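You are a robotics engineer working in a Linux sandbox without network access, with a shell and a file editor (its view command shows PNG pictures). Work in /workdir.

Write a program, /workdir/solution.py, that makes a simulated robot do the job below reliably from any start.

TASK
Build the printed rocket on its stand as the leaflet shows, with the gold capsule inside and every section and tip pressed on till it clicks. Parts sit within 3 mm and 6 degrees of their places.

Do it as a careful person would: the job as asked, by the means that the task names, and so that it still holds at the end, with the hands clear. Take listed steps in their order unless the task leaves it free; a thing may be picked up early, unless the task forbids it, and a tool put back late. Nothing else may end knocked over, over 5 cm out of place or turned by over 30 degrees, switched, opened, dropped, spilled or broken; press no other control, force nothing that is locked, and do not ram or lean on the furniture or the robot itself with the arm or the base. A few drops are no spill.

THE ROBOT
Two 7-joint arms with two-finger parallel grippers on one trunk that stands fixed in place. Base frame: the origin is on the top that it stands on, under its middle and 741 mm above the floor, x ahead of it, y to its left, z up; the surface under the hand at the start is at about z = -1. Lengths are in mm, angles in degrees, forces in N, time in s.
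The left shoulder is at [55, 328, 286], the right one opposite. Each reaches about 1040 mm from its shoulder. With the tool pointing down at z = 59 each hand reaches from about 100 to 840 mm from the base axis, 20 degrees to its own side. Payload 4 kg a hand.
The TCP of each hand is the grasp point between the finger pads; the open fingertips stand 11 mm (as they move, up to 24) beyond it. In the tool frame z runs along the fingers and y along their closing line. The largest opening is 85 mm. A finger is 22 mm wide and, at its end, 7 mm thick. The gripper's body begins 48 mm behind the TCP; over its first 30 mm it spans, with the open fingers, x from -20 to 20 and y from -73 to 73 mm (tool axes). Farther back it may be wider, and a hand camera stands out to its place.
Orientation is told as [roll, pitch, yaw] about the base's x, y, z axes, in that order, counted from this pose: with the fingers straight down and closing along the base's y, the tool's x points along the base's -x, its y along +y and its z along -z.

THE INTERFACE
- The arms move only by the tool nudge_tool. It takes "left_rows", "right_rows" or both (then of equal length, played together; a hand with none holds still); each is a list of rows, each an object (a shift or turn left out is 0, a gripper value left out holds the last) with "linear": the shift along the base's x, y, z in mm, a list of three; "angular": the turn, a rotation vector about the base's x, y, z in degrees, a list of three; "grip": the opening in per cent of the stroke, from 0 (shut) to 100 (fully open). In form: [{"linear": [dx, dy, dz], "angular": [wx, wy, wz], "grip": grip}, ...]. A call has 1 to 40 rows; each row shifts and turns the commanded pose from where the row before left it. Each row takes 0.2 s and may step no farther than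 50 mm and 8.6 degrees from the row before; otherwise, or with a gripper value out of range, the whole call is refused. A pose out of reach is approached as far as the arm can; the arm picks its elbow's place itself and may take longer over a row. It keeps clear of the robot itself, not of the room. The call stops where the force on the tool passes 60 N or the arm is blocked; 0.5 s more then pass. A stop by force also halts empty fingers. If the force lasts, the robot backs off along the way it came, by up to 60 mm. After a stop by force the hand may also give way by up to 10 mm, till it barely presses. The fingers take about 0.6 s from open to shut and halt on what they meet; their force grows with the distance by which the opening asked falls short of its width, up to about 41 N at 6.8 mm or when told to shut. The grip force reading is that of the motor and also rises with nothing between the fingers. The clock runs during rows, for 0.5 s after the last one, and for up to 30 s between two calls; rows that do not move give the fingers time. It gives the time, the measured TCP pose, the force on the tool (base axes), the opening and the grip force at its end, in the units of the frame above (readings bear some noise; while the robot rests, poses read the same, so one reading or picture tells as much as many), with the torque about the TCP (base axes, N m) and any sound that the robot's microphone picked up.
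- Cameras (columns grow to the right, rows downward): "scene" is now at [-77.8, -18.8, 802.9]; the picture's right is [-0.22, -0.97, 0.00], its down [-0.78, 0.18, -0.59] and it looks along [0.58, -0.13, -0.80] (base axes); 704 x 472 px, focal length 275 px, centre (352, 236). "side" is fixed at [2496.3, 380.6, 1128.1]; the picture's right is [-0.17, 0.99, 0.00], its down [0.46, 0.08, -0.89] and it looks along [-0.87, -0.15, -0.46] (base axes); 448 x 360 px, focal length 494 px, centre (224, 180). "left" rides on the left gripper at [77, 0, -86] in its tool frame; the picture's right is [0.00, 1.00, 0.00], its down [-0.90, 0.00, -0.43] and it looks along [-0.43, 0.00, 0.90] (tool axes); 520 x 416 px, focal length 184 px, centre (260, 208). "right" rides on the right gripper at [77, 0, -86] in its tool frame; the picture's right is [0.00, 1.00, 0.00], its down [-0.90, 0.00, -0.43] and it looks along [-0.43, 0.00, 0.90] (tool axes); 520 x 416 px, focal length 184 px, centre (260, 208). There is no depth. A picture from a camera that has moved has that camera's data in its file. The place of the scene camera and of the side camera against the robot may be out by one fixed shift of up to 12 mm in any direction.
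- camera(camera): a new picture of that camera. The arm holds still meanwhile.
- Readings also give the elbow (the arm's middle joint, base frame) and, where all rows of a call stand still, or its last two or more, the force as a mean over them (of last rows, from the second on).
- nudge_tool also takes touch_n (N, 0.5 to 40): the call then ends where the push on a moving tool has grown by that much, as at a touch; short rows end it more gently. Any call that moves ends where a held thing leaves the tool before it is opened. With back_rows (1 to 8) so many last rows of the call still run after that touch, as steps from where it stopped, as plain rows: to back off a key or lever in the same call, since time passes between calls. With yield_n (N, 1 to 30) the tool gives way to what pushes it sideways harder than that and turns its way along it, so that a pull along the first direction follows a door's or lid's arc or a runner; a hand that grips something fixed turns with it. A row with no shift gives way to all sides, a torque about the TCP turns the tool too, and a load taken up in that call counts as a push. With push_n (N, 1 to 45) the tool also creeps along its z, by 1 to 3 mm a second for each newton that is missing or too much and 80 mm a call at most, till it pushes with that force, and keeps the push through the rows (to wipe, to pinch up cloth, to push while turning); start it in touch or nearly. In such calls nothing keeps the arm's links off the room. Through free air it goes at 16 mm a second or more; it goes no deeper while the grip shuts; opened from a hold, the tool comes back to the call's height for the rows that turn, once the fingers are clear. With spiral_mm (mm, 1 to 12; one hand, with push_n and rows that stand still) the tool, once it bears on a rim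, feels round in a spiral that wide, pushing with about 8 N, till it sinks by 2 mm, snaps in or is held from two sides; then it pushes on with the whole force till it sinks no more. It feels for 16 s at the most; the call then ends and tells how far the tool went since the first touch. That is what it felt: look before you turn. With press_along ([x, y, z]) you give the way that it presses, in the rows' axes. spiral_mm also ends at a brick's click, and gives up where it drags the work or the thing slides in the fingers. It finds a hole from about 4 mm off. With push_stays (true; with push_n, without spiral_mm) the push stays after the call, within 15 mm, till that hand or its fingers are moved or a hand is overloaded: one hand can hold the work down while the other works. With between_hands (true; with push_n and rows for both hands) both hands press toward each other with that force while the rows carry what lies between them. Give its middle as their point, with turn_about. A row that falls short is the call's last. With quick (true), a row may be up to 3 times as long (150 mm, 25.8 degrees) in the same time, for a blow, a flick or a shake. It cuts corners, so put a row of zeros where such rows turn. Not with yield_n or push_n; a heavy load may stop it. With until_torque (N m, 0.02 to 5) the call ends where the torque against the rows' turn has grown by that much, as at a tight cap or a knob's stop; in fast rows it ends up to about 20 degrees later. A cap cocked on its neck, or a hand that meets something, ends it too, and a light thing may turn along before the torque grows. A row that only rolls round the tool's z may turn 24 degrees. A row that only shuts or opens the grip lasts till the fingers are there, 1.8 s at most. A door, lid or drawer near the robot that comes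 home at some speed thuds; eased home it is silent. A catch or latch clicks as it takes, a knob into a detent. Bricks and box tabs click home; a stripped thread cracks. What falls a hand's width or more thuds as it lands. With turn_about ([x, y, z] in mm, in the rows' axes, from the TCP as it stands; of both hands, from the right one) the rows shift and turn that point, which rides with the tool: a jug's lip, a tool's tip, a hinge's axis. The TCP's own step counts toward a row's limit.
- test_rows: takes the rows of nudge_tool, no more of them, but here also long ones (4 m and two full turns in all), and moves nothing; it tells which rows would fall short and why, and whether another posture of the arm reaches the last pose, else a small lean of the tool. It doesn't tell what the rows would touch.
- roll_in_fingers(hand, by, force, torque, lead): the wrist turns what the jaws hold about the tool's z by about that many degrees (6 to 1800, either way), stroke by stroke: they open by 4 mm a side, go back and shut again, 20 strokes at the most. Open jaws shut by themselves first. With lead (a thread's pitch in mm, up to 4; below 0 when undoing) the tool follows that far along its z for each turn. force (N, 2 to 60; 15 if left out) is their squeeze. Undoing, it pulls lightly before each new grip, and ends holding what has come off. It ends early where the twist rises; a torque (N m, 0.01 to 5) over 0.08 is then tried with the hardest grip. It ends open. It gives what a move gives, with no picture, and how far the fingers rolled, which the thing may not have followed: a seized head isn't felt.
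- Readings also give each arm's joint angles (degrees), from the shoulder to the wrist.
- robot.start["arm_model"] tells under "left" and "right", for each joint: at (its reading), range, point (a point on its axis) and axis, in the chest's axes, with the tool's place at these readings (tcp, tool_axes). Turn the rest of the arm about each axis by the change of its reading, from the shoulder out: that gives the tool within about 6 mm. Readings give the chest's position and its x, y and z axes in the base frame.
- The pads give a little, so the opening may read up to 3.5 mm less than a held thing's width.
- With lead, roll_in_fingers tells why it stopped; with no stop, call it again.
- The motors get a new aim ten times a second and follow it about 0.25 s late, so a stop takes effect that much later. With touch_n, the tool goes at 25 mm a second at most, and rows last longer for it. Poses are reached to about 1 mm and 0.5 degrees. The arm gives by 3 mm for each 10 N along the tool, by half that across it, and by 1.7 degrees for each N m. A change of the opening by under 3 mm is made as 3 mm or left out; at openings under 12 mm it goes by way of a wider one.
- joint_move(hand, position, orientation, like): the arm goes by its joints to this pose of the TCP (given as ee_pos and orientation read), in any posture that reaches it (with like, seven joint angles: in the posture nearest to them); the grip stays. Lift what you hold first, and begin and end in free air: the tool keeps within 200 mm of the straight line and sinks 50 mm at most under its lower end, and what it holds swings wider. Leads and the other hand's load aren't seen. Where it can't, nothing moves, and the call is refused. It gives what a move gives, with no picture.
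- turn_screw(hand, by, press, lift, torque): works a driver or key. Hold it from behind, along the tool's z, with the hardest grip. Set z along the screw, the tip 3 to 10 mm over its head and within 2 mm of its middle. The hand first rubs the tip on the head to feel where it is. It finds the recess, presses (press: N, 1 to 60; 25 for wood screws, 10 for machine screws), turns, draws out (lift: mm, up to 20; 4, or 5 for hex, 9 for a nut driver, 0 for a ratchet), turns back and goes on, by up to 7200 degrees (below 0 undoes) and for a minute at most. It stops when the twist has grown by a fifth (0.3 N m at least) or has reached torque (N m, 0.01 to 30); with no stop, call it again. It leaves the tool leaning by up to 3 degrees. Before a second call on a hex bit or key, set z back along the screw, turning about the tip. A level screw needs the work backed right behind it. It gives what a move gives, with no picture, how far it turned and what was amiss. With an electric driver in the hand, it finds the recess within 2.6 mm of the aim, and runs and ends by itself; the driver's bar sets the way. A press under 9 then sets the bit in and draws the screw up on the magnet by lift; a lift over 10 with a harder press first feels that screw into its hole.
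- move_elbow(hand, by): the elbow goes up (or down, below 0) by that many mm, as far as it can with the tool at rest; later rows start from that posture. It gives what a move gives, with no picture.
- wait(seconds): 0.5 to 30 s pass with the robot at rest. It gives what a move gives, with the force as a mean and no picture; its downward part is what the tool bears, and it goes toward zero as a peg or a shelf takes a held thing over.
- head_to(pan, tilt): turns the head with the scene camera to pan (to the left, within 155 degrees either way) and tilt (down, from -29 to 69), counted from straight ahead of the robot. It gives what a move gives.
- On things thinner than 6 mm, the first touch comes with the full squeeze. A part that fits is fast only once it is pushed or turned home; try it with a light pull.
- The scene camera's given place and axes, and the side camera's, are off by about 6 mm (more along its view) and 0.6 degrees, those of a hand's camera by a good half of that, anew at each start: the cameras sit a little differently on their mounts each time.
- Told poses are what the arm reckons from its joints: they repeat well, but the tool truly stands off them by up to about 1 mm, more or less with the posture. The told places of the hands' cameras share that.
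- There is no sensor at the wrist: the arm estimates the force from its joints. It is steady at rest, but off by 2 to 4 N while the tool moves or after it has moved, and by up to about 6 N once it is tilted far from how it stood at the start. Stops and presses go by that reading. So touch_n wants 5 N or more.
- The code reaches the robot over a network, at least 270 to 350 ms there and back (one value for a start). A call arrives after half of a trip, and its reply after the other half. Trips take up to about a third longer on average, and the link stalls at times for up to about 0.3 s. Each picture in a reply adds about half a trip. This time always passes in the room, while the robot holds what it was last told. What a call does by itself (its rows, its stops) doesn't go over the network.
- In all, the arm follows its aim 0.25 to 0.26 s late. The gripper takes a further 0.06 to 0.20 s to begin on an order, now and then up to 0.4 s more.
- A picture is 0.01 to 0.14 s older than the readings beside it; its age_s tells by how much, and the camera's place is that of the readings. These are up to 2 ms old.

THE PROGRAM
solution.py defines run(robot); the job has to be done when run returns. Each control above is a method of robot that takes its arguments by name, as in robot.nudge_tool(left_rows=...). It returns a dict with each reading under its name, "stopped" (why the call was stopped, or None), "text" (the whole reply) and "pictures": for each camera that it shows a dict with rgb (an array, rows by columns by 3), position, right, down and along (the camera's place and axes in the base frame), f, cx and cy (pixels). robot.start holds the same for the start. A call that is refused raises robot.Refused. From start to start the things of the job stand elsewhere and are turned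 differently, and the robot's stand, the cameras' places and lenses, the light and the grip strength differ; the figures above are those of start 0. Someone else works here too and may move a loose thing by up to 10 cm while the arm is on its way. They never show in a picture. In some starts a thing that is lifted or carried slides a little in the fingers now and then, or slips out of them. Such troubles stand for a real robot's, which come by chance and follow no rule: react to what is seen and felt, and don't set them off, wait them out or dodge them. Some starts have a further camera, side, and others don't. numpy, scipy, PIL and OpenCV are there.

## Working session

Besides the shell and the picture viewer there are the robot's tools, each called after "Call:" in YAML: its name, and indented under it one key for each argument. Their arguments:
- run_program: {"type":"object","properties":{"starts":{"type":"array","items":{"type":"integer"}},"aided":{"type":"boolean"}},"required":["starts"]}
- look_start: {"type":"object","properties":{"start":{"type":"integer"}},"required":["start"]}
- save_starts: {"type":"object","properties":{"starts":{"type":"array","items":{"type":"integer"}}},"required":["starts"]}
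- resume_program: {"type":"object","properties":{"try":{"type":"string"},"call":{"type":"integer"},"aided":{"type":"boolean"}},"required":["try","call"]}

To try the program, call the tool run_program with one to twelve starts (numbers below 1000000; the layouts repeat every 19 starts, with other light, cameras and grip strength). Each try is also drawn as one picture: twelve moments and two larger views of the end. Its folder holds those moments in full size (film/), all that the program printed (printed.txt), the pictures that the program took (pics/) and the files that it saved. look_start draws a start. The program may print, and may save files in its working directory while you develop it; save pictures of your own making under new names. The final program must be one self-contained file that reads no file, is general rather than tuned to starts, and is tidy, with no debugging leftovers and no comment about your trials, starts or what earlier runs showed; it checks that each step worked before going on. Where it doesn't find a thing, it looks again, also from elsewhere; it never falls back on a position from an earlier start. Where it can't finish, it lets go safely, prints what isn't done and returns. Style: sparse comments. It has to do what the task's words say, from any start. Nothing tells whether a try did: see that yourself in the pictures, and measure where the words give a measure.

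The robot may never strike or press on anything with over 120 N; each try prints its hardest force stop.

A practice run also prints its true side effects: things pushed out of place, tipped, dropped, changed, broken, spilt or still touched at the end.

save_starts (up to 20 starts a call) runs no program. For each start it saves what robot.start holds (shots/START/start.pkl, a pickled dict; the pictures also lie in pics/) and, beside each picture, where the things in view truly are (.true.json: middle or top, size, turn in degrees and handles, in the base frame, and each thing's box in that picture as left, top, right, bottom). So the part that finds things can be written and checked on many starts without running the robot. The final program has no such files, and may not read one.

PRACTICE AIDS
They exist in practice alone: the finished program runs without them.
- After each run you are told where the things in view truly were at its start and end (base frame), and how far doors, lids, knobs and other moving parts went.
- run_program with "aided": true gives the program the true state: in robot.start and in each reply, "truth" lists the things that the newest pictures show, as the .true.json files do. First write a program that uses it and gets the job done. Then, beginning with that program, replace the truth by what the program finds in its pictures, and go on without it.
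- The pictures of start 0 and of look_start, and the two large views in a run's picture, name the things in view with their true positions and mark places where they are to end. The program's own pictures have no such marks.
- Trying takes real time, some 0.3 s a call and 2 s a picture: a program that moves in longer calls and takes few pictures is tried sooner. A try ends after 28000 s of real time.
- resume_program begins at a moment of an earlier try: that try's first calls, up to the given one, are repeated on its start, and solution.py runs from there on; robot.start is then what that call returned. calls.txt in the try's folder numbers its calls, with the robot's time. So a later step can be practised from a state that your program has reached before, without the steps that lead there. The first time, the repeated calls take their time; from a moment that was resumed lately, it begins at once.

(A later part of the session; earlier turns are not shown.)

```bash
cd /workdir/dev/src; cat h_scene.py i_plan.py
```

```text
# ---------------------------------------------------------------- what stands where

def is_upright(body):
    return abs(body.axis[2]) > 0.9


class Scene(Sight):
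    """The loose parts, the rocket so far and the scenery, as found in the hand cameras' pictures."""

    def __init__(self, mounts, shoulders):
        super().__init__(mounts)
        self.floor, self.loose, self.held, self.built, self.leaflet, self.racks = -4.0, [], [], [], [], []
        blocks = [np.vstack([disc(0, 0, 72, z) for z in (-10, 130)]), np.vstack([disc(0, 0, 30, 130), disc(-70, 0, 40, 900)])]
        for x, y, z in shoulders:
            blocks += [box((x - 60, x + 60), (y - 60, y + 60), (-10, 12)), np.vstack([disc(x, y, 50, h) for h in (0, z - 90)])]
        self.trunk = Body(Shape(blocks=blocks), np.eye(4))

    def bodies(self):
        return [*self.loose, *self.built, *self.leaflet, *self.racks, self.trunk]

    def points(self, body, points):
        return apply(body.T, points * self.size_of(body))

    def middle(self, body):
        return self.points(body, body.shape.middle)

    def solids(self, bodies):
        return [self.points(body, skin) for body in bodies for skin in skins(body.shape)]

    def resting(self, kind, R, middle, lift=0.0):
        """The part with the axes R, lying on the table with its middle over the given point."""
        shape = SHAPES[kind]
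        p = middle - R @ shape.middle * self.scale
        p[2] = self.floor + (lift - (shape.corners @ R[2]).min() * (kind != "stand")) * self.scale
        return Body(kind, pose(p, R))

    def covered(self, view, bodies):
        hand = Body(gripper(view.opening), np.eye(4), view.hand)
        return cv2.dilate(self.mask(view, [hand, *view.held, *bodies]), np.ones((3, 3))) > 0

    def lookup(self, view, image, uv):
        at = np.clip(uv + 1.5, 0, view.size + 1).astype(int)
        return image[at[..., 1], at[..., 0]]

    def find_leaflet(self, views):
        paper = {v: np.pad(np.where(v.colours["white"], 1, -1 * v.colours["wood"]) * ~self.covered(v, []), 1) for v in views}
        places = lattice(range(100, 901, 25), range(-500, 501, 25), range(0, 360, 10))
        for gap in (20, 6):
            across, up = np.linspace(-190, 190, 7), (25, 70, 120)
            inner = [a * Y + b * SLOPE for a in across for b in (gap + 6, 70, 150, 270)]
            outer = [a * Y - (gap - 3) * X for a in across]
            for points, half in ((inner, 207 - gap), (outer, 213 + gap)):
                points += [a * Y + b * SLOPE for a in (half, -half) for b in up]
            signs = np.repeat([1 / len(inner), -1 / len(outer)], [len(inner), len(outer)])
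            points = np.array(inner + outer) @ np.swapaxes(rot(Z, places[:, 2]), 1, 2)
            points = np.float32(points + places[:, None] * (1, 1, 0) + self.floor * Z)
            score = sum(self.lookup(v, paper[v], self.project(v, points)) @ signs for v in views)
            x, y, yaw = places[score.argmax()]
            places = (x, y, yaw) + lattice(range(-30, 31, 3), range(-30, 31, 3), np.arange(-9, 9.1, 1.5))
        self.leaflet = [Body(LEAFLET, pose((x, y, self.floor), rot(Z, yaw)))] if score.max() > 0.25 * len(views) else []

    def wall_side(self):
        """The way to the wall that the leaflet backs on, and where that side of the table begins."""
        if not self.leaflet:
            return np.zeros(3), -np.inf
        way = np.round(unit(self.leaflet[0].T[:3, 0] ** 3))
        return way, min(self.leaflet[0].p @ way - 60, 430 if way[0] else 150)

    def evidence(self, view, kind, known):
        """Plus one where the part's colour shows unexplained, minus one where the part cannot be."""
        colour = COLOURS[kind]
        kin = next((k for k in ({"red", "orange", "gold", "yellow"}, {"white", "dark", None}) if colour in k), {colour})
        alike = [b for b in known if b in self.leaflet or COLOURS.get(b.kind) in kin]
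        shows = view.colours[colour]
        return np.pad(np.int8(shows & ~self.covered(view, alike)) - (~shows & ~self.covered(view, known)), 1)

    def cover(self, view, body, evidence, shifts=np.zeros((1, 3))):
        """The areas (mm²) of the body's outline that speak for it and against it, at each of the shifts."""
        middle = self.middle(body)
        q = apply(inv(self.camera(view)), middle)
        if q[2] < 0.3 * norm(q) + 20:
            return np.zeros((2, len(shifts)))
        half, centre = int(1.3 * view.f * body.shape.radius * norm(q) / q[2] ** 2) + 2, view.pixels(q)
        origin = np.floor(centre) - half
        pixels = np.argwhere(self.mask(view, [body], 1, origin, np.full(2, 2 * half)))[:, ::-1] + origin
        stride = len(pixels) // 110 + 1
        votes = self.lookup(view, evidence, pixels[::stride] + (self.project(view, middle + shifts) - centre)[:, None])
        return np.array([(votes > 0).sum(1), (votes < 0).sum(1)]) * stride * q[2] ** 3 / norm(q) / view.f ** 2

    def rays(self, view, kind, evidence):
        """Lines of sight to the blobs that have about the part's size."""
        shape, C = SHAPES[kind], self.camera(view)
        blobs = np.uint8(evidence[1:-1, 1:-1] > 0)
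        if COLOURS[kind] in ("white", "dark"):
            blobs = cv2.morphologyEx(blobs, cv2.MORPH_OPEN, np.ones((4, 4)))
        _, _, stats, centres = cv2.connectedComponentsWithStats(blobs)
        for count, centre in zip(stats[1:, 4], centres[1:]):
            way = unit([*(centre - view.centre) / view.f, 1])
            ray = C[:3, :3] @ way
            reach = (self.floor + shape.middle[2] - C[2, 3]) / min(ray[2], -0.01)
            share = count * (reach / view.f) ** 2 * way[2] ** 3 / shape.radius ** 2
            spot = C[:3, 3] + reach * ray
            if ray[2] < -0.4 and 0.08 < share < 8 and -100 < spot[0] < 1150 and abs(spot[1]) < 700:
                yield reach / min(share, 0.7) ** 0.3, spot, ray

    def settle(self, body, evidence, known, reaches=(3, 2, 1.5)):
        """A copy of a resting body with its place and heading fitted to the views, and its quality from 0 to 1."""
        body, views = body.moved(body.T), self.best_views(self.middle(body), evidence)
        turn = 12 if body.kind in ("stand", "tail", "fin") or not is_upright(body) else 0
        self.fit([(v, body) for v in views[:3]], {body: [4, 4, 0.2, 0, 0, turn]}, known + self.rack(body), reaches)
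        good, bad = sum((self.cover(v, body, evidence[v])[:, 0] for v in views), np.zeros(2))
        body.gain, body.quality = good - 0.5 * bad, body.score * min(1, 1.3 * good / (good + bad + 40), body.seen / 25)
        return body

    def best_views(self, spot, evidence):
        seeing = [v for v in evidence if self.lookup(v, evidence[v], self.project(v, spot + disc(0, 0, 6))).any()]
        return sorted(seeing, key=lambda v: norm(self.camera(v)[:3, 3] - spot))[:4]

    def guesses(self, kind, spot, ray, evidence):
        """Ways for the part to rest on that line of sight whose outlines cover its colour well."""
        views, bodies = self.best_views(spot, evidence), []
        steps = np.linspace(-1, 1, 19 if kind == "fin" else 11) * min(22, 0.6 * SHAPES[kind].radius)
        shifts = lattice(steps, steps, [0])
        for i, (R, lift) in enumerate([(np.eye(3), RACK_HEIGHT)] * (kind == "fin") + [(R, 0) for R in RESTS[kind]]):
            found, kept = {}, []
            for yaw in range(0, 360, 15) if kind == "fin" or abs(R[2, 2]) < 0.9 else [0]:
                body = self.resting(kind, rot(Z, yaw) @ R, spot, lift)
                body.T = shifted(body.T, (self.middle(body)[2] - spot[2]) * ray / ray[2] * (1, 1, 0))
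                good, bad = sum((self.cover(v, body, evidence[v], shifts) for v in views), np.zeros((2, 1)))
                best = np.argmax(good - 0.8 * bad)
                body.T, body.gain, body.usual = shifted(body.T, shifts[best]), good[best] - 0.5 * bad[best], i == 0
                found[yaw] = body
            for yaw in sorted(found, key=lambda y: -found[y].gain):
                if len(kept) < (5 if i == 0 else 2) and all(abs(wrap(yaw - y)) > 20 for y in kept):
                    kept.append(yaw)
            bodies += [found[yaw] for yaw in kept]
        most = max(b.gain for b in bodies)
        return [b for b in bodies if b.gain > max(0, 0.6 * most)]

    def explain(self, kind, spot, ray, evidence, known):
        """The likeliest of the guesses after fitting their edges."""
        bodies = []
        for guess in self.guesses(kind, spot, ray, evidence):
            for spin in range(0, {"tail": 90, "stand": 180}.get(kind, 1), 15):
                if spin == 0 or bodies[-1].score > 0.3:
                    bodies.append(self.settle(guess.moved(guess.T @ turned(Z, spin)), evidence, known))
                    bodies[-1].quality -= 0.05 * (not guess.usual)
        most = max([b.gain for b in bodies] + [50])
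        return max(bodies, key=lambda b: b.quality + 0.3 * b.gain / most, default=None)

    def rack(self, body):
        """The piece of the rack that a raised fin stands in."""
        if body.kind != "fin" or not is_upright(body) or body.p[2] < self.floor + 2:
            return []
        return [Body(RACK, body.T)]

    def sightings(self, kind, evidence):
        spots = []
        for _, spot, ray in sorted((r for v in evidence for r in self.rays(v, kind, evidence[v])), key=lambda r: r[0]):
            if all(norm(spot - s) > 12 for s in spots):
                spots.append(spot)
                yield spot, ray

    def find(self, kind, views, least=0.42):
        """A part of this kind other than the known ones, or None."""
        known, best = self.bodies(), None
        evidence = {v: self.evidence(v, kind, known) for v in views}
        for spot, ray in self.sightings(kind, evidence):
            body = self.explain(kind, spot, ray, evidence, known)
            if body and body.quality > least:
                best, least = body, body.quality
            if least > 0.58:
                break
        return best

    def missing(self):
        return [k for k in COLOURS for _ in range(COUNTS[k] - sum(b.kind == k for b in self.loose + self.held + self.built))]

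    def find_missing(self, views, least=0.42):
        for kind in self.missing():
            body = self.find(kind, views, least)
            if body:
                self.loose.append(body)
                self.racks += self.rack(body)

    def refresh(self, view):
        """Forgets the loose parts that are no longer where they were, and takes in those that the view shows."""
        for body in list(self.loose):
            known = [b for b in self.bodies() if b is not body]
            evidence = self.evidence(view, body.kind, known)
            good, bad = self.cover(view, body, evidence)[:, 0]
            if bad > max(2.5 * good, 0.3 * body.shape.radius ** 2) and self.settle(body, {view: evidence}, known).score < 0.45:
                self.loose.remove(body)
        self.find_missing([view], 0.55)

    def confirm(self, body, view, thorough):
        """Fits a loose part anew from close by; tells whether it lies about as was thought."""
        self.loose.remove(body)
        known, middle = self.bodies(), self.middle(body)
        evidence = {view: self.evidence(view, body.kind, known)}
        same = found = self.settle(body, evidence, known, (7, 4, 2, 1.5, 1.5))
        if same.quality < (0.7 if thorough else 0.5):
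            found = self.find(body.kind, [view], max(0.42, same.quality + 0.06)) or same
        if found.quality < 0.35:
            return False
        turn = norm(to_rotvec(found.T[:3, :3] @ body.T[:3, :3].T))
        body.T, body.quality = found.T, found.quality
        self.loose.append(body)
        self.racks += self.rack(body)
        return found is same and norm(self.middle(body) - middle) < 6 and turn < 12

    def find_stand(self, views):
        """Finds the stand, and from it the table's height, the parts' scale and the camera's mount."""
        evidence = {v: self.evidence(v, "stand", self.bodies()) for v in views}
        guesses = [b for spot, ray in self.sightings("stand", evidence) for b in self.guesses("stand", spot, ray, evidence)]
        stand = max(guesses, key=lambda b: b.gain, default=None)
        for _ in range(2):
            if stand:
                self.fit([(v, stand) for v in views], {stand: [6, 6, 4, 0, 0, 5]}, self.bodies(), (6, 4, 3, 2, 1.5),
                         camera=MOUNT_SPREAD, scale=0.06)
                self.floor = stand.p[2]
                stand = self.find("stand", views, 0.35)
        self.built = [stand] if stand else []


# ---------------------------------------------------------------- planning grasps

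Hold = collections.namedtuple("Hold", "axes width contact cost")
Transfer = collections.namedtuple("Transfer", "cost hand grasp width opening source target over_source over_target")


def holds(kind, scale, seating):
    """Ways to hold a part: the tool's axes in the part's frame, the width and the points that the pads may bear on."""
    shape, top = SHAPES[kind], FLANKS[kind][0]
    if kind == "fin":
        face = lattice(range(12, 46, 4), [0], range(1, 43, 2))
        face = face[face[:, 2] < 60 - 0.9 * face[:, 0]]
        sides = [(rot(Z, a), 4, face, 0) for a in (0, 180)]
        sides += [(rot(Z, a), 46.5, lattice([23.25], [0], range(1, 20)), 20) for a in (90, 270) if not seating]
    else:
        line = lattice([0], [0], np.arange(0.5, top))
        sides = [(rot(Z, a), 2 * shape.high[0], line, 0) for a in ((22.5, 45, 67.5) if kind == "tail" else (0,))]
        if not seating and kind != "tip":
            sides += [(rot(X, a), shape.high[2], ring(3, shape.middle[2])[0], 25) for a in (90, -90)]
    for R, width, contact, cost in sides:
        for lean in [0] if abs(R[2, 2]) < 0.5 and kind != "tail" else np.arange(-180, 180, 5 if kind == "tip" else 7.5):
            yield Hold(R @ tool_axes(0, lean), width * scale, contact * scale, cost)


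def place_pads(kind, hold, scale, opening, planes, seating):
    """The grasp that covers most of the contact while the pads keep above the planes (normal, height), and its cost."""
    R, end = hold.axes, fingertip(hold.width)
    contact = hold.contact @ R
    origins = lattice(np.arange(-10, np.ptp(contact[:, 0]) + 10.1) + contact[:, 0].min(), [contact[:, 1].mean()],
                      np.arange(0, np.ptp(contact[:, 2]) + 10, 0.5) + contact[:, 2].min() - end)
    pads = np.vstack([gripper(round(w)).pieces[i] for w in (hold.width, opening) for i in (1, 3)])
    if kind == "fin" and hold.width < 10:
        planes = [*planes, (X, 11.5 * scale), (Z, 15 * scale)]
    elif kind == "capsule" and seating:
        planes = [*planes, (Z, 10 * scale)]
    for normal, height in planes:
        origins = origins[origins @ R.T @ normal + (pads @ R.T @ normal).min() >= height]
    origins = origins[(SHAPES[kind].corners @ R[:, 2]).min() * scale - origins[:, 2] > -42]

    def depth(points):
        q = points - origins[:, None]
        return np.minimum(11 - abs(q[..., 0]), np.minimum(end - q[..., 2], q[..., 2] - end + 30))

    if seating and kind != "fin":
        free = lattice((-3, 0, 3), [0], FLANKS[kind][1] * scale - np.arange(0, 20, 2))
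        origins = origins[depth(free @ rot(Z, heading(R[:, 1]) - 90).T @ R).max(1, initial=-1) <= 0]
    if not len(origins):
        return None, np.inf
    inside = np.clip(depth(contact), 0, 7) / 7
    cover = inside.sum(1) * (0.5 if kind == "fin" and hold.width < 10 else 1)
    centre = inside @ contact / np.maximum(inside.sum(1), 1e-6)[:, None] - origins
    cost = 60 / np.clip(cover, 0.01, 17) + 0.05 * abs(centre[:, 0]) + 0.02 * (end - centre[:, 2])
    best = cost.argmin()
    return (pose(R @ origins[best], R), cost[best]) if cover[best] > 1.5 else (None, np.inf)


def slant(R, most=62):
    """What it costs to work with the tool's axes R: leaning, and above all closing off the level."""
    lean, roll = np.degrees(np.arccos(np.clip(-R[2, 2], -1, 1))), np.degrees(np.arcsin(min(1, abs(R[2, 1]))))
    return 0.012 * lean ** 2 + 0.2 * lean + roll if lean < most and roll < 31 else np.inf


def copies(kind, T):
    """The poses in which the part looks the same."""
    return [T @ turned(Z, spin) for spin in range(0, 360, {"fin": 360, "tail": 90}.get(kind, 15))]


class Planner:
    """Chooses the hand, the grasp and the postures that take a part from where it is to where it goes."""

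    def __init__(self, rig, space, scale, handicaps):
        self.rig, self.space, self.scale, self.handicaps, self.rated = rig, space, scale, handicaps, {}

    def load(self, kind, grasp):
        return apply(inv(grasp), SHAPES[kind].corners[::3 if kind != "fin" else 1] * self.scale)

    def fits(self, T, opening, leeway=0):
        """Whether the hand has room at T; with leeway it may come closer to things than a plan should take it."""
        fingers, rest = (apply(T, points) for points in hand_points(round(opening)))
        return (self.space.above(fingers, 1 - leeway) > 0.3 - leeway and self.space.above(rest, 2 - leeway) > 3 - 2 * leeway
                and self.space.within(rest) > -10 * leeway)

    def rate(self, hand, T, opening, load, leeway):
        """The cost of coming straight down to the tool pose T, and the posture to start that from."""
        key = hand, round(opening), len(load), leeway, *np.round(T[:3] * (30, 30, 30, 1)).ravel()
        if key not in self.rated:
            self.rated[key] = np.inf, None
            if self.fits(T, opening, leeway):
                space = self.space
                fingers, rest = (apply(T, points) for points in hand_points(round(opening)))
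                everything = np.vstack([fingers, rest, apply(T, load)])
                lift = max(5 - space.headroom(everything), 30 - space.above(everything, 3), 0)
                cost, q = self.rig.posture(hand, T, space, lift, leeway)
                tight = 8 * (space.above(fingers, 2) < 0) + 3 * (space.above(fingers, 3) < 0)
                sight = apply(T, np.linspace(self.rig.mounts[hand][:3, 3], load.mean(0) if len(load) else 24 * Z, 30))
                self.rated[key] = cost + tight + np.clip(12 - space.above(rest, 3), 0, 12) + 25 * (space.above(sight, 0) < -15), q
        return self.rated[key]

    def best(self, hand, options, opening, load=np.zeros((0, 3)), limit=np.inf, leeway=0):
        """The cheapest of the options (cost, tool pose): its whole cost, its pose and the posture over it."""
        found = limit, None, None
        for extra, T in sorted(options, key=lambda option: option[0]):
            if extra < found[0]:
                cost, q = self.rate(hand, T, opening, load, leeway)
                found = min(found, (extra + cost, T, q), key=lambda f: f[0])
        return found

    def transfer(self, body, targets, seating, enough=0.0):
        kind, ways = body.kind, []
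        sources, targets = copies(kind, body.T), [copy for T in targets for copy in copies(kind, T)]
        for hold in holds(kind, self.scale, seating):
            places = [(slant(R), T) for T in targets for R in [T[:3, :3] @ hold.axes] if R[2, 2] < -0.47 and abs(R[2, 1]) < 0.1]
            picks = collections.defaultdict(list)
            for T in sources if places else ():
                if slant(T[:3, :3] @ hold.axes) < np.inf:
                    picks[tuple(np.round(T[2, :3], 1))].append((slant(T[:3, :3] @ hold.axes), T))
            ways += [(hold.cost + group[0][0] + places[0][0], hold, group, places) for group in picks.values()]
        best = None
        for least, hold, picks, places in sorted(ways, key=lambda way: way[0]):
            if best and best.cost < max(least + 8, enough):
                break
            opening = min(85, max(20, hold.width + 12 + 20 * abs(picks[0][1][2, :3] @ hold.axes[:, 1])))
            planes = [(T[2, :3], (SHAPES[kind].corners @ T[2, :3]).min() * self.scale + (0.8 if kind == "fin" else 1.8))
                      for _, T in (picks[0], places[0])[:2 - seating]]
            grasp, cost = place_pads(kind, hold, self.scale, opening, planes, seating)
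            for hand in self.handicaps if grasp is not None else ():
                spent, load = cost + hold.cost + self.handicaps[hand], self.load(kind, grasp)
                limit = (best.cost if best else np.inf) - spent
                first, G, over_source = self.best(hand, [(c, T @ grasp) for c, T in picks], opening, load, limit - places[0][0])
                if G is not None:
                    then, W, over_target = self.best(hand, [(c, T @ grasp) for c, T in places], hold.width + 10, load, limit - first)
                    if W is not None:
                        best = Transfer(spent + first + then, hand, grasp, hold.width, opening, G, W, over_source, over_target)
        return best
```

```bash
cd /workdir/dev/src; cat j_job.py; cat ../tr.py; cat ../mk.sh
```

```text
# ---------------------------------------------------------------- the job

ORDER = ["tail", *["fin"] * 4, "collar", "booster", "booster", "tip", "tip", "tank", "band", "cabin", "capsule", "nose"]
Joint = collections.namedtuple("Joint", "base seats depth clicks tight", defaults=[False])
JOINTS = {
    "tail": Joint("stand", [pose((0, 0, 22))], 14, False),
    "fin": Joint("tail", [turned(Z, a) @ pose((13.5, 0, 6)) for a in (0, 90, 180, 270)], 44, False),
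    "collar": Joint("tail", [pose((0, 0, 50))], 8, True),
    "booster": Joint("stand", [pose((k, k, 22)) for k in (PIN, -PIN)], 16, False),
    "tip": Joint("booster", [pose((0, 0, 62))], 7.5, True, True),
    "tank": Joint("collar", [pose((0, 0, 13))], 8, True),
    "band": Joint("tank", [pose((0, 0, 36))], 8, True),
    "cabin": Joint("band", [pose((0, 0, 13))], 8, True),
    "capsule": Joint("cabin", [pose((0, 0, 26))], 8, False),
    "nose": Joint("cabin", [pose((0, 0, 26))], 8, True),
}
PROBES = np.array([(0, 0, 0), (0, 0, 0), (1, 0, 0), (-1, 0, 0), (0, 1, 0), (0, -1, 0), (2, 0, 0), (-2, 0, 0)])
SURVEY = [(480, -230), (200, -200), (220, 80), (520, 80), (800, 120), (820, -170)]


class Job:
    def __init__(self, robot):
        self.rig = Rig(robot)
        shoulders = [arm.shoulder for arm in self.rig.arms.values()]
        self.scene = Scene({**self.rig.mounts, "scene": np.eye(4)}, shoulders)
        starts = [p for h in HANDS for p in spine(self.rig.arms[h], self.rig.joints(h))]
        self.outline = np.vstack([*(disc(*p[:2], 60) for p in starts), disc(-100, 0, 60),
                                  *(disc(x, p[1], 90) for p in shoulders for x in (p[0], 280))])
        self.hand, self.calibrated, self.lost_at = "right", set(), None

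    def space(self, without=None):
        scene = self.scene
        solids = scene.solids([b for b in scene.bodies() if b is not without])
        if not scene.built:
            solids.append(np.array(box((-300, 1300), (-800, 800), (LEAFLET.high[2] + 10,))))
        return Space(scene.floor, solids, self.outline, scene.wall_side())

    def planner(self, without=None):
        handicaps = {h: 8 * (h != self.hand) + 8 * (h == "left") + 8 * (h not in self.calibrated) for h in HANDS}
        return Planner(self.rig, self.space(without), self.scene.scale, handicaps)

    def look(self):
        view = self.rig.look(self.hand)
        view.held = list(self.scene.held)
        return view

    def travel(self, q, space):
        loads = [self.scene.points(b, b.shape.corners[::3]) for b in self.scene.held]
        self.rig.travel(self.hand, q, space, loads)

    def use(self, hand):
        if hand != self.hand:
            self.travel(self.rig.parked[self.hand], self.space())
            self.hand = hand
        if hand not in self.calibrated:
            self.calibrate([])

    # ------------------------------------------------------------ looking round

    def look_at(self, spot, distance, planner, wish=lambda R: 0):
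        options, mount = [], self.scene.mounts[self.hand][:3, 3]
        for yaw, lean in lattice(range(0, 360, 30), (0, 20, 40, -20)):
            R = tool_axes(yaw, lean)
            T = pose(spot - R @ (mount + distance * unit((-0.15, 0, 1))), R)
            rise = max(0, 22 - planner.space.headroom(apply(T, np.vstack(hand_points(85)))))
            options.append((wish(R) + 0.3 * abs(lean) + 0.1 * rise, shifted(T, rise * Z)))
        q = planner.best(self.hand, options, 85)[2]
        if q is None:
            return []
        self.travel(q, planner.space)
        return [self.look()]

    def survey(self):
        rig, scene, pictures = self.rig, self.scene, self.rig.last["pictures"]
        overview = [View("scene", pictures["scene"], rig.camera_pose(pictures["scene"]), 0), rig.view("left", pictures["left"])]
        views = [rig.view("right", pictures["right"])]
        scene.find_leaflet(overview + views)
        self.widen_outline([(570, 150), (570, -290)], 130)
        planner = self.planner()
        for hand in HANDS:
            rise = 4 - planner.space.headroom(apply(rig.tool(hand), hand_points(85)[0]))
            if rise > 0:
                rig.shift(hand, rise * Z)
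            rig.duck(hand)
        for hand in HANDS[::-1]:
            side = rig.arms[hand].shoulder[1]
            options = [(0.1 * x - 0.1 * abs(y), pose((x, y, 325), tool_axes(yaw)))
                       for x, y, yaw in lattice((240, 280), (side, 0.9 * side), range(0, 360, 45))]
            rig.parked[hand] = planner.best(hand, options, 85)[2]
            if rig.parked[hand] is None:
                rig.parked[hand] = rig.joints(hand)
        rig.travel("left", rig.parked["left"], planner.space)
        for distance in (430, 470):
            for x, y in SURVEY:
                views += self.look_at(np.array([x, y, 0]), distance, planner)
            scene.find_leaflet(views)
            scene.find_stand(views)
            if scene.built:
                break
        else:
            raise Failed("the stand was not found")
        scene.find_leaflet(views)
        scene.find_missing(views)
        self.widen_outline([b.p for b in scene.loose + scene.built], 160)
        self.calibrate(views)
        if scene.missing():
            self.search(scene.missing()[0])

    def widen_outline(self, places, radius):
        """Takes in the room around those places, short of the wall, and more of it on the side away from the wall."""
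        points, way = np.vstack([disc(p[0], p[1], radius) for p in places]), self.scene.wall_side()[0]
        for leaflet in self.scene.leaflet:
            points -= np.maximum(0, (points - leaflet.p) @ way - 190)[:, None] * way
        shoulders = [disc(*arm.shoulder[:2], 90) for arm in self.rig.arms.values()]
        self.outline = np.vstack([self.outline, points, np.vstack([points, *shoulders]) - 250 * way * Y])
        self.outline = self.outline[ConvexHull(self.outline[:, :2]).vertices]

    def calibrate(self, views):
        """Finds the true mount of the hand's camera from close views of the stand."""
        scene, planner, first = self.scene, self.planner(), not self.calibrated
        stand = scene.built[0] if first else scene.built[0].moved(scene.built[0].T)
        others, near = [b for b in scene.bodies() if b.kind != "stand"], []
        self.rig.grip(self.hand, 85)
        for leaning in (0, 1, 1):
            def wish(R):
                novelty = min([norm(to_rotvec(R @ v.tool[:3, :3].T)) for v in near] + [150])
                tilt = min([angle_between(R[:, 2], v.tool[:3, 2]) for v in near] + [45])
                return 0.3 * (150 - novelty) + leaning * 1.2 * (45 - tilt)
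            near += self.look_at(stand.p + 20 * Z, 200, planner, wish)
        for reaches in ((12, 8, 6, 4, 3), (3, 2, 1.5, 1.5)):
            scene.fit([(v, stand) for v in views + near], {stand: [2, 2, 2, 0, 0, 2]}, others, reaches,
                      camera=MOUNT_SPREAD, scale=0.02 * first, drift=0.3)
        if stand.score < 0.35:
            raise Failed(f"the {self.hand} camera could not be calibrated")
        if first:
            for body in scene.loose + scene.racks:
                body.T = shifted(body.T, (stand.p[2] - scene.floor) * Z)
            scene.floor = stand.p[2]
        self.calibrated.add(self.hand)

    def search(self, kind):
        """Looks for a lost part, first where it was last known and then all over the table."""
        scene, views = self.scene, []
        first = [] if self.lost_at is None else [self.lost_at[:2]] * 2
        for hand, distance in ((self.hand, 330), (HANDS[self.hand == "right"], 330), (self.hand, 240)):
            self.use(hand)
            self.rig.grip(hand, 85)
            planner, here = self.planner(), self.rig.tool(hand)[:2, 3]
            for x, y in first + sorted(lattice((150, 400, 650, 880), (-300, -50, 200)), key=lambda p: norm(p - here)):
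                last = self.rig.tool(hand)[:3, :3]
                again = len(views) == 1 and len(first)
                views += self.look_at(np.array([x, y, 0]), distance, planner,
                                      lambda R: 0.3 * again * max(0, 120 - norm(to_rotvec(R @ last.T))))
                scene.find_missing(views[-4:], 0.5 if len(views) < 3 else 0.4)
                if kind not in scene.missing():
                    return self.widen_outline([b.p for b in scene.loose], 130)
        if not any(b.kind == kind for b in scene.loose):
            raise Failed(f"the {kind} was not found")

    # ------------------------------------------------------------ picking and setting down

    def rise(self, space, least=0.0):
        """Straight up till the hand and its load are clear for travel."""
        rig, hand = self.rig, self.hand
        loads = [self.scene.points(b, b.shape.corners) for b in self.scene.held]
        height = 4 - space.headroom(apply(rig.aims[hand], np.vstack([*hand_points(round(rig.opening(hand))), *loads])))
        if max(height, least) > 1:
            rig.shift(hand, max(height, least) * Z, 22, ease=1)

    def pick(self, body, plan, space):
        """Takes up a loose part; gives False where it no longer lies as the plan had it."""
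        rig, scene, hand = self.rig, self.scene, plan.hand
        self.use(hand)
        rig.grip(hand, plan.opening)
        self.travel(plan.over_source, space)
        self.lost_at, on_body = body.p, inv(body.T) @ plan.source
        view = self.look()
        there = scene.confirm(body, view, True)
        scene.refresh(view)
        if not there or body not in scene.loose or not self.planner(body).fits(body.T @ on_body, plan.opening, 1):
            return False
        lowest = apply(plan.source, hand_points(round(plan.opening))[0])[:, 2].min()
        gap = scene.points(body, body.shape.corners)[:, 2].max() + 8 - lowest
        rig.line(hand, shifted(body.T @ on_body, gap * Z), 20)
        if not scene.confirm(body, self.look(), False):
            self.rise(space)
            return False
        grasp = body.T @ on_body
        if norm(grasp[:2, 3] - rig.tool(hand)[:2, 3]) > 1.5:
            rig.line(hand, shifted(grasp, gap * Z))
        if rig.lower(hand, grasp, 5, 8) > 2.5:
            raise Failed(f"the fingers met something beside the {body.kind}")
        rig.grip(hand, 0)
        if abs(rig.opening(hand) + 0.7 - plan.width) > 3:
            raise Failed(f"the fingers did not close on the {body.kind} as planned")
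        scene.loose.remove(body)
        self.grasped = shifted(inv(plan.grasp), (inv(rig.tool(hand)) @ grasp)[:3, 3] * (1, 0, 1))
        scene.held = [Body(body.kind, self.grasped, hand)]
        rig.holding = hand, rig.opening(hand)
        self.check_held(self.look())
        self.rise(space)
        return True

    def check_held(self, view):
        """Fits the held part; tells whether it has slid in the fingers."""
        scene, held = self.scene, self.scene.held[0]
        spin = 3 * abs(held.axis) * (held.kind == "tail")
        firm = held.moved(self.grasped)
        scene.fit([(view, firm)], {firm: [0.3, 0.3, 0.3, 0.3 + spin[0], 0.5, 0.3 + spin[2]]}, scene.built, (3, 2, 1.5))
        best, pivot = firm, pose((0, 0, fingertip(view.opening) - 8))
        points, normals, outline = scene.visible_edges(view, firm, [*scene.built, Body(gripper(view.opening), np.eye(4), view.hand)])
        for dx, dz, turn in [(0, 0, 0), *(lattice((-5, 0, 5), (0, 6, 12), (-12, 0, 12)) if firm.score < 0.5 else [])]:
            slid = held.moved(shifted(pivot @ turned(Y, turn) @ inv(pivot) @ firm.T, (dx, 0, dz)))
            scene.fit([(view, slid)], {slid: [4, 0.3, 4, 0.5 + spin[0], 8, 0.5 + spin[2]]}, scene.built, (12, 8, 4, 2, 1.5))
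            before, after = (view.pixels(apply(scene.to_camera(view, b), points[outline])) for b in (firm, slid))
            if slid.score > max(best.score, firm.score + 0.08, 0.5) and abs(np.sum((after - before) * normals[outline], 1)).max(initial=0) > 1.5:
                best = slid
        self.firm = firm.score
        held.T, held.score = best.T, best.score
        if best is not firm:
            self.grasped = best.T
        return best is not firm

    def carry(self, targets, planner):
        """Takes the held part over one of the targets; gives the part's pose there."""
        held = self.scene.held[0]
        for _ in range(4):
            grasp = inv(held.T)
            options = [(slant((T @ grasp)[:3, :3], 75), T @ grasp) for target in targets for T in copies(held.kind, target)]
            for leeway in (0, 1):
                _, tool, q = planner.best(self.hand, options, self.rig.opening(self.hand) + 9,
                                          planner.load(held.kind, grasp), leeway=leeway)
                if q is not None:
                    break
            else:
                raise Failed(f"the {held.kind} cannot be put there as it is held")
            self.travel(q, planner.space)
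            view = self.look()
            if not self.check_held(view):
                return tool @ inv(grasp), view
        raise Failed(f"the {held.kind} does not stay put in the fingers")

    def release(self, space):
        rig, scene = self.rig, self.scene
        rig.unload(self.hand)
        rig.holding, scene.held = None, []
        rig.grip(self.hand, max(14, rig.opening(self.hand) + 8))
        self.rise(space)

    def free_spots(self, planner, count):
        """Open places on the table among the parts, within easy reach."""
        space, shoulder = planner.space, self.rig.arms["right"].shoulder
        spots = lattice(range(100, 700, 15), range(-450, 300, 15), [0])
        spots = spots[(spots[:, :2] @ self.table[:, :2].T + self.table[:, 2]).max(1) < -10]
        free = cv2.distanceTransform(np.uint8(space.maps[0] < space.floor + 1), cv2.DIST_L2, 3)
        room = free[tuple(np.int32(spots[:, :2] - space.CORNER).T)]
        cost, chosen = 0.1 * abs(norm(spots[:, :2] - shoulder[:2]) - 450) - np.minimum(room, 100), []
        for i in np.argsort(cost):
            if room[i] > 42 and len(chosen) < count and all(norm(spots[i] - c) > 80 for c in chosen):
                chosen.append(spots[i])
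        return chosen

    def lying_at(self, kind, R, spot):
        yaws = range(0, 360, 30) if kind == "fin" or abs(R[2, 2]) < 0.9 else range(0, 90 if kind == "tail" else 1, 15)
        return [self.scene.resting(kind, rot(Z, yaw) @ R, spot) for yaw in yaws]

    def set_down(self, targets, planner):
        rig, scene, held = self.rig, self.scene, self.scene.held[0]
        T, view = self.carry(targets, planner)
        scene.refresh(view)
        if self.space().above(scene.points(Body(held.kind, T), held.shape.corners), 2) < -2:
            raise Failed("the place to set it down is taken")
        rig.line(self.hand, shifted(T, 12 * Z) @ inv(held.T), 20)
        rig.lower(self.hand, shifted(T, -3 * Z) @ inv(held.T))
        scene.loose.append(Body(held.kind, T))
        self.lost_at = T[:3, 3]
        self.release(self.space())

    def stage(self, body, seats, planner):
        """Moves a part that cannot be seated from where it lies to a place or a side from which it can."""
        kind, fallback = body.kind, None
        for spot, R in itertools.product(self.free_spots(planner, 3), sorted(RESTS[kind], key=lambda R: -R[2, 2])):
            poses = self.lying_at(kind, R, spot)
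            plan = planner.transfer(body, [b.T for b in poses], False, 200) if R[2, 2] > -0.9 else None
            if plan:
                fallback = fallback or (plan, [b.T for b in poses])
                targets = [b.T for b in poses if planner.transfer(b, seats, True, 200)]
                plan = planner.transfer(body, targets, False)
                if plan:
                    break
        else:
            if not fallback:
                raise Failed(f"the {kind} is out of reach")
            plan, targets = fallback
        if self.pick(body, plan, planner.space):
            self.set_down(targets, planner)

    # ------------------------------------------------------------ assembling

    def seat_pose(self, base, seat):
        return base.T @ pose(seat[:3, 3] * self.scene.scale, seat[:3, :3])

    def open_seats(self, kind):
        built, joint = self.scene.built, JOINTS[kind]
        return [(base, seat) for base in built if base.kind == joint.base for seat in joint.seats
                if all(norm(b.p - self.seat_pose(base, seat)[:3, 3]) > 8 for b in built if b.kind == kind)]

    def sight_rocket(self, view, part):
        """Ties the rocket as built so far to the view; gives a copy of one part with its play fitted too."""
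        scene, own = self.scene, part.moved(part.T)
        scene.fit([(view, b) for b in scene.built], {tuple(scene.built): [1.5, 1.5, 0, 0, 0, 1.5]},
                  scene.bodies() + scene.held, drift=(0.7, 0.7, 0.4))
        self.match = np.average([b.score for b in scene.built], weights=[b.seen for b in scene.built])
        if self.match < 0.3:
            raise Failed("the rocket is not where it was")
        own.T, others = part.T, [b for b in scene.bodies() + scene.held if b is not part]
        scene.fit([(view, own)], {own: [0.4, 0.4, 0, 0, 0, 2 * (part.kind in ("tail", "fin"))]}, others, (3, 2, 1.5))
        return own

    def insert(self, seats, planner):
        """Lines the held part up over its seat and lowers it in; gives its base and its pose on that."""
        rig, scene, hand, held = self.rig, self.scene, self.hand, self.scene.held[0]
        T, view = self.carry([self.seat_pose(*s) for s in seats], planner)
        base, seat = min(seats, key=lambda s: norm(self.seat_pose(*s)[:3, 3] - T[:3, 3]))
        on_base, joint = inv(base.T) @ T, JOINTS[held.kind]
        depth, seen = joint.depth * scene.scale, self.sight_rocket(view, base)

        def aim(height, offset=0.0):
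            return shifted(seen.T @ on_base @ inv(held.T), height * Z + offset - view.drift)

        over = max([depth] + [scene.points(b, b.shape.high)[2] - T[2, 3] for b in scene.built if b.kind == "capsule"]) + 4
        rig.line(hand, aim(over + 2), 15)
        for i, offset in enumerate(PROBES @ T[:3, :3].T):
            for _ in range(3):
                view = self.look()
                self.check_held(view)
                seen = self.sight_rocket(view, base)
                miss = norm(aim(over)[:2, 3] - rig.tool(hand)[:2, 3])
                rig.line(hand, aim(over, offset), 5, settle=3)
                if miss < 3:
                    break
            rig.snapped, unloaded = False, rig.force(hand)
            rig.lower(hand, aim(depth - 4, offset))
            if rig.tool(hand)[2, 3] > aim(depth - 2.2)[2, 3] and (joint.tight or joint.clicks and i % 3 == 2):
                rig.push(hand, 7 if joint.tight else 15, unloaded)
            if joint.tight or rig.tool(hand)[2, 3] < aim(depth - 2.2)[2, 3]:
                break
            rig.line(hand, aim(over), 5)
        else:
            raise Failed(f"the {held.kind} does not go in")
        if not joint.tight and not rig.snapped:
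            short = rig.lower(hand, aim(-2.5, offset), 2.5)
            if joint.clicks or short > 4:
                rig.push(hand, 20 if joint.clicks else 12, unloaded)
        return base, on_base

    def press(self, body):
        """Presses a seated part home from above."""
        rig, scene, planner = self.rig, self.scene, self.planner(body)
        opening = {"nose": 16, "tip": 8}.get(body.kind, 0)
        radii, heights = body.shape.lathes[0][1][::-1].T * scene.scale
        top = body.p + (np.interp(opening / 2, radii, heights) if opening else heights[0]) * Z
        axes = [tool_axes(yaw, lean) for yaw, lean in lattice(range(0, 360, 15), (0, 8, -8, 16, -16, 24, -24))]
        options = [(3 * slant(R), pose(top - R[:, 2] * fingertip(opening), R)) for R in axes]
        plans = {h: planner.best(h, options, opening) for h in HANDS}
        hand = min(HANDS, key=lambda h: plans[h][0] + planner.handicaps[h])
        _, tool, q = plans[hand]
        if q is None:
            raise Failed(f"the {body.kind} cannot be reached from above")
        self.use(hand)
        space = self.space()
        rig.grip(hand, opening)
        self.travel(rig.posture(hand, tool, space, 35)[1], space)
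        view = self.look()
        tool = shifted(tool, -body.p)
        tool = shifted(tool, self.sight_rocket(view, body).p - view.drift)
        rig.line(hand, shifted(tool, 9 * Z), 10, settle=3)
        unloaded = rig.force(hand)
        if rig.lower(hand, shifted(tool, -5 * Z)) > 1:
            rig.push(hand, 50, unloaded)
        self.rise(space, 20)

    def verify(self, body, base):
        """Looks whether a part that was let go is on its seat, and how high; if not, it counts as lost."""
        scene, view = self.scene, self.look()
        self.sight_rocket(view, base)
        fits = [body.moved(shifted(body.T, dz * Z)) for dz in (0, 3, 6, *((-3, -6, -9, -12, -15) if body.kind == "capsule" else ()))]
        for fitted in fits:
            scene.fit([(view, fitted)], {fitted: [0.5, 0.5, 2, 0, 0, 2]}, [b for b in scene.bodies() if b is not body], (3, 2, 1.5))
        fitted = max(fits, key=lambda b: b.score)
        self.fitted = fitted.p - body.p, fitted.score
        if fitted.score < 0.35 or norm((fitted.p - body.p)[:2]) > 3.5:
            scene.built.remove(body)
            self.lost_at = body.p
            raise Failed(f"the {body.kind} is not on its seat")
        return fitted.p[2] - body.p[2]

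    def add(self, kind):
        """One attempt at the next part of that kind; tells whether it is on."""
        scene = self.scene
        if not any(b.kind == kind for b in scene.loose):
            self.search(kind)
        seats = self.open_seats(kind)
        targets = [self.seat_pose(*s) for s in seats]
        for body in [b for b in scene.loose if b.kind == kind]:
            planner = self.planner(body)
            plan = planner.transfer(body, targets, True)
            if plan:
                break
        else:
            self.stage(body, targets, planner)
            return False
        if not self.pick(body, plan, planner.space):
            return False
        base, on_base = self.insert(seats, planner)
        body = Body(kind, base.T @ on_base)
        scene.built.append(body)
        self.release(self.space())
        height = self.verify(body, base)
        if kind == "capsule":
            body.T = shifted(body.T, height * Z)
        if JOINTS[kind].clicks and not self.rig.snapped:
            body.T = shifted(body.T, height * Z)
            self.press(body)
            body.T = shifted(body.T, -height * Z)
        return True

    def recover(self):
        """Sets down whatever the hand still holds, and raises the hand."""
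        rig, scene = self.rig, self.scene
        if scene.held and not rig.holding:
            scene.held, self.lost_at = [], rig.tool(self.hand)[:3, 3]
            rig.robot.wait(seconds=2)
        if not scene.held:
            return self.release(self.space())
        planner, kind = self.planner(), scene.held[0].kind
        self.rise(planner.space)
        self.set_down([b.T for spot in self.free_spots(planner, 2) for R in RESTS[kind] for b in self.lying_at(kind, R, spot)],
                      planner)

    def build(self):
        self.survey()
        self.table = ConvexHull([b.p[:2] for b in self.scene.loose + self.scene.built] + [(60, 330), (60, -330)]).equations
        for kind in ORDER:
            for _ in range(12):
                try:
                    if self.add(kind):
                        break
                except Failed as failure:
                    print(f"{kind}: {failure}")
                    self.recover()
            else:
                raise Failed(f"the {kind} could not be put on")


def run(robot):
    job = Job(robot)
    job.build()

# ---- dev tracing
import traceback
_TF=[None,None]
def tr(*a):
    R=_TF[1];s=f'[{R.n if R else 0}] '+' '.join(str(x) for x in a)
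    if _TF[0]: _TF[0].write(s+'\n');_TF[0].flush()
def _wrap(cls,name,before=None,after=None):
    f=getattr(cls,name)
    def g(s,*a,**k):
        t=time.process_time()
        if before: tr(name,before(s,*a,**k))
        r=f(s,*a,**k)
        if after: tr(' '+name,'->',after(s,r,*a,**k),*(['cpu %.0f'%(time.process_time()-t)] if time.process_time()-t>3 else []))
        return r
    setattr(cls,name,g)
def _b(b): return f'{b.kind} {b.p} yaw {heading(b.T[:3,0]):.1f} tilt {angle_between(b.axis,Z):.1f} q{b.quality:.2f}'
def _st(s,h): return f"at {s.tool(h)[:3,3]} F {s.force(h)} op {s.opening(h):.1f} t {s.last['clock']:.0f} {s.last.get('heard') or ''} {str(s.last['stopped'] or '')[:50]}"
_PEND=[]
def _dump():
    while _PEND:
        n,J,v=_PEND.pop();S=J.scene
        t=_TF[1].truth;t=t['things'] if isinstance(t,dict) else t
        for b in S.held if t else ():
            m=apply(v.tool,S.middle(b))+v.drift;x=min(t,key=lambda x:norm(m-x['centre']));a=angle_between(v.tool[:3,:3]@b.axis,Z)
            if 1.5<norm(m-x['centre'])<25 or abs(a-x['tilt'])>1.6: tr('TRUTH held err',m-x['centre'],'tilt %.0f/%d'%(a,x['tilt']),x['name'])
        with open('states.pkl','ab') as f: pickle.dump((n,dict(S.mounts),S.scale,S.floor,{g:[(b.kind,b.T,b.hand) for b in getattr(S,g)] for g in('loose','held','built')},[b.T for b in S.leaflet],[b.T for b in S.racks],v.hand,v.tool,v.drift,v.opening),f)
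def install():
    _wrap(Job,'add',lambda s,k:'=========== '+k)
    _wrap(Job,'survey',None,lambda s,r:'\n   '.join([f'scale {s.scene.scale:.3f} floor {s.scene.floor:.1f}']+[_b(b) for b in s.scene.built+s.scene.loose]))
    _wrap(Job,'pick',lambda s,b,p,sp:f'{_b(b)} {p.hand} cost {p.cost:.0f} lean {angle_between(p.source[:3,2],-Z):.0f}/{angle_between(p.target[:3,2],-Z):.0f} w {p.width:.1f}',lambda s,r,*a:f'{r} '+_st(s.rig,s.hand))
    _wrap(Job,'check_held',None,lambda s,r,v:f'{r} {s.scene.held[0].p} ax {s.scene.held[0].axis*57.3} score {s.scene.held[0].score:.2f}/{s.firm:.2f}')
    _wrap(Job,'sight_rocket',None,lambda s,r,v,*a:f'{s.match:.2f} drift {v.drift} stand {s.scene.built[0].p[:2]} {heading(s.scene.built[0].T[:3,0]):.1f} own {(r.p-a[0].p)[:2]} {to_rotvec(r.T[:3,:3]@a[0].T[:3,:3].T)[2]:.1f}')
    _wrap(Job,'verify',None,lambda s,r,b,*a:'%s %.2f'%s.fitted)
    for n in ('press','stage','recover','search','set_down','calibrate'): _wrap(Job,n,lambda s,*a,**k:'')
    _wrap(Scene,'confirm',None,lambda s,r,b,*a:f'{r} '+_b(b))
    _wrap(Rig,'lower',None,lambda s,r,h,T,*a,**k:f'short {r:.1f} off {(s.tool(h)-T)[:2,3]} '+_st(s,h))
    _wrap(Rig,'push',None,lambda s,r,h,f,*a,**k:f'{f} '+_st(s,h))
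    look=Job.look
    def l2(s):
        _dump();v=look(s);_PEND.append((_TF[1].n,s,v));return v
    Job.look=l2
    note=Rig.note
    def n2(s,h,reply,aim):
        _dump()
        if reply.get('heard'): tr('HEARD',reply['heard'],reply[h+'_contact_force'])
        return note(s,h,reply,aim)
    Rig.note=n2
_print=print
def print(*a,**k):
    tr('PRINT',*a)
_run=run
_done=[]
def run(robot,**k):
    if not _done: install();_done.append(1)
    _TF[0]=open('trace.txt','w');_TF[1]=R=Rec(robot,**k)
    try: _run(R)
    except EndOfLog as e: tr('END',e)
    except BaseException:
        tr(traceback.format_exc());_print(traceback.format_exc().split('\n')[-2])
    _dump();tr('cpu %.0f'%time.process_time())
#!/bin/bash
cd /workdir/dev; cat src/*.py rec.py "$@" > ../solution.py; python3 -c "exec(open('../solution.py').read())"
```

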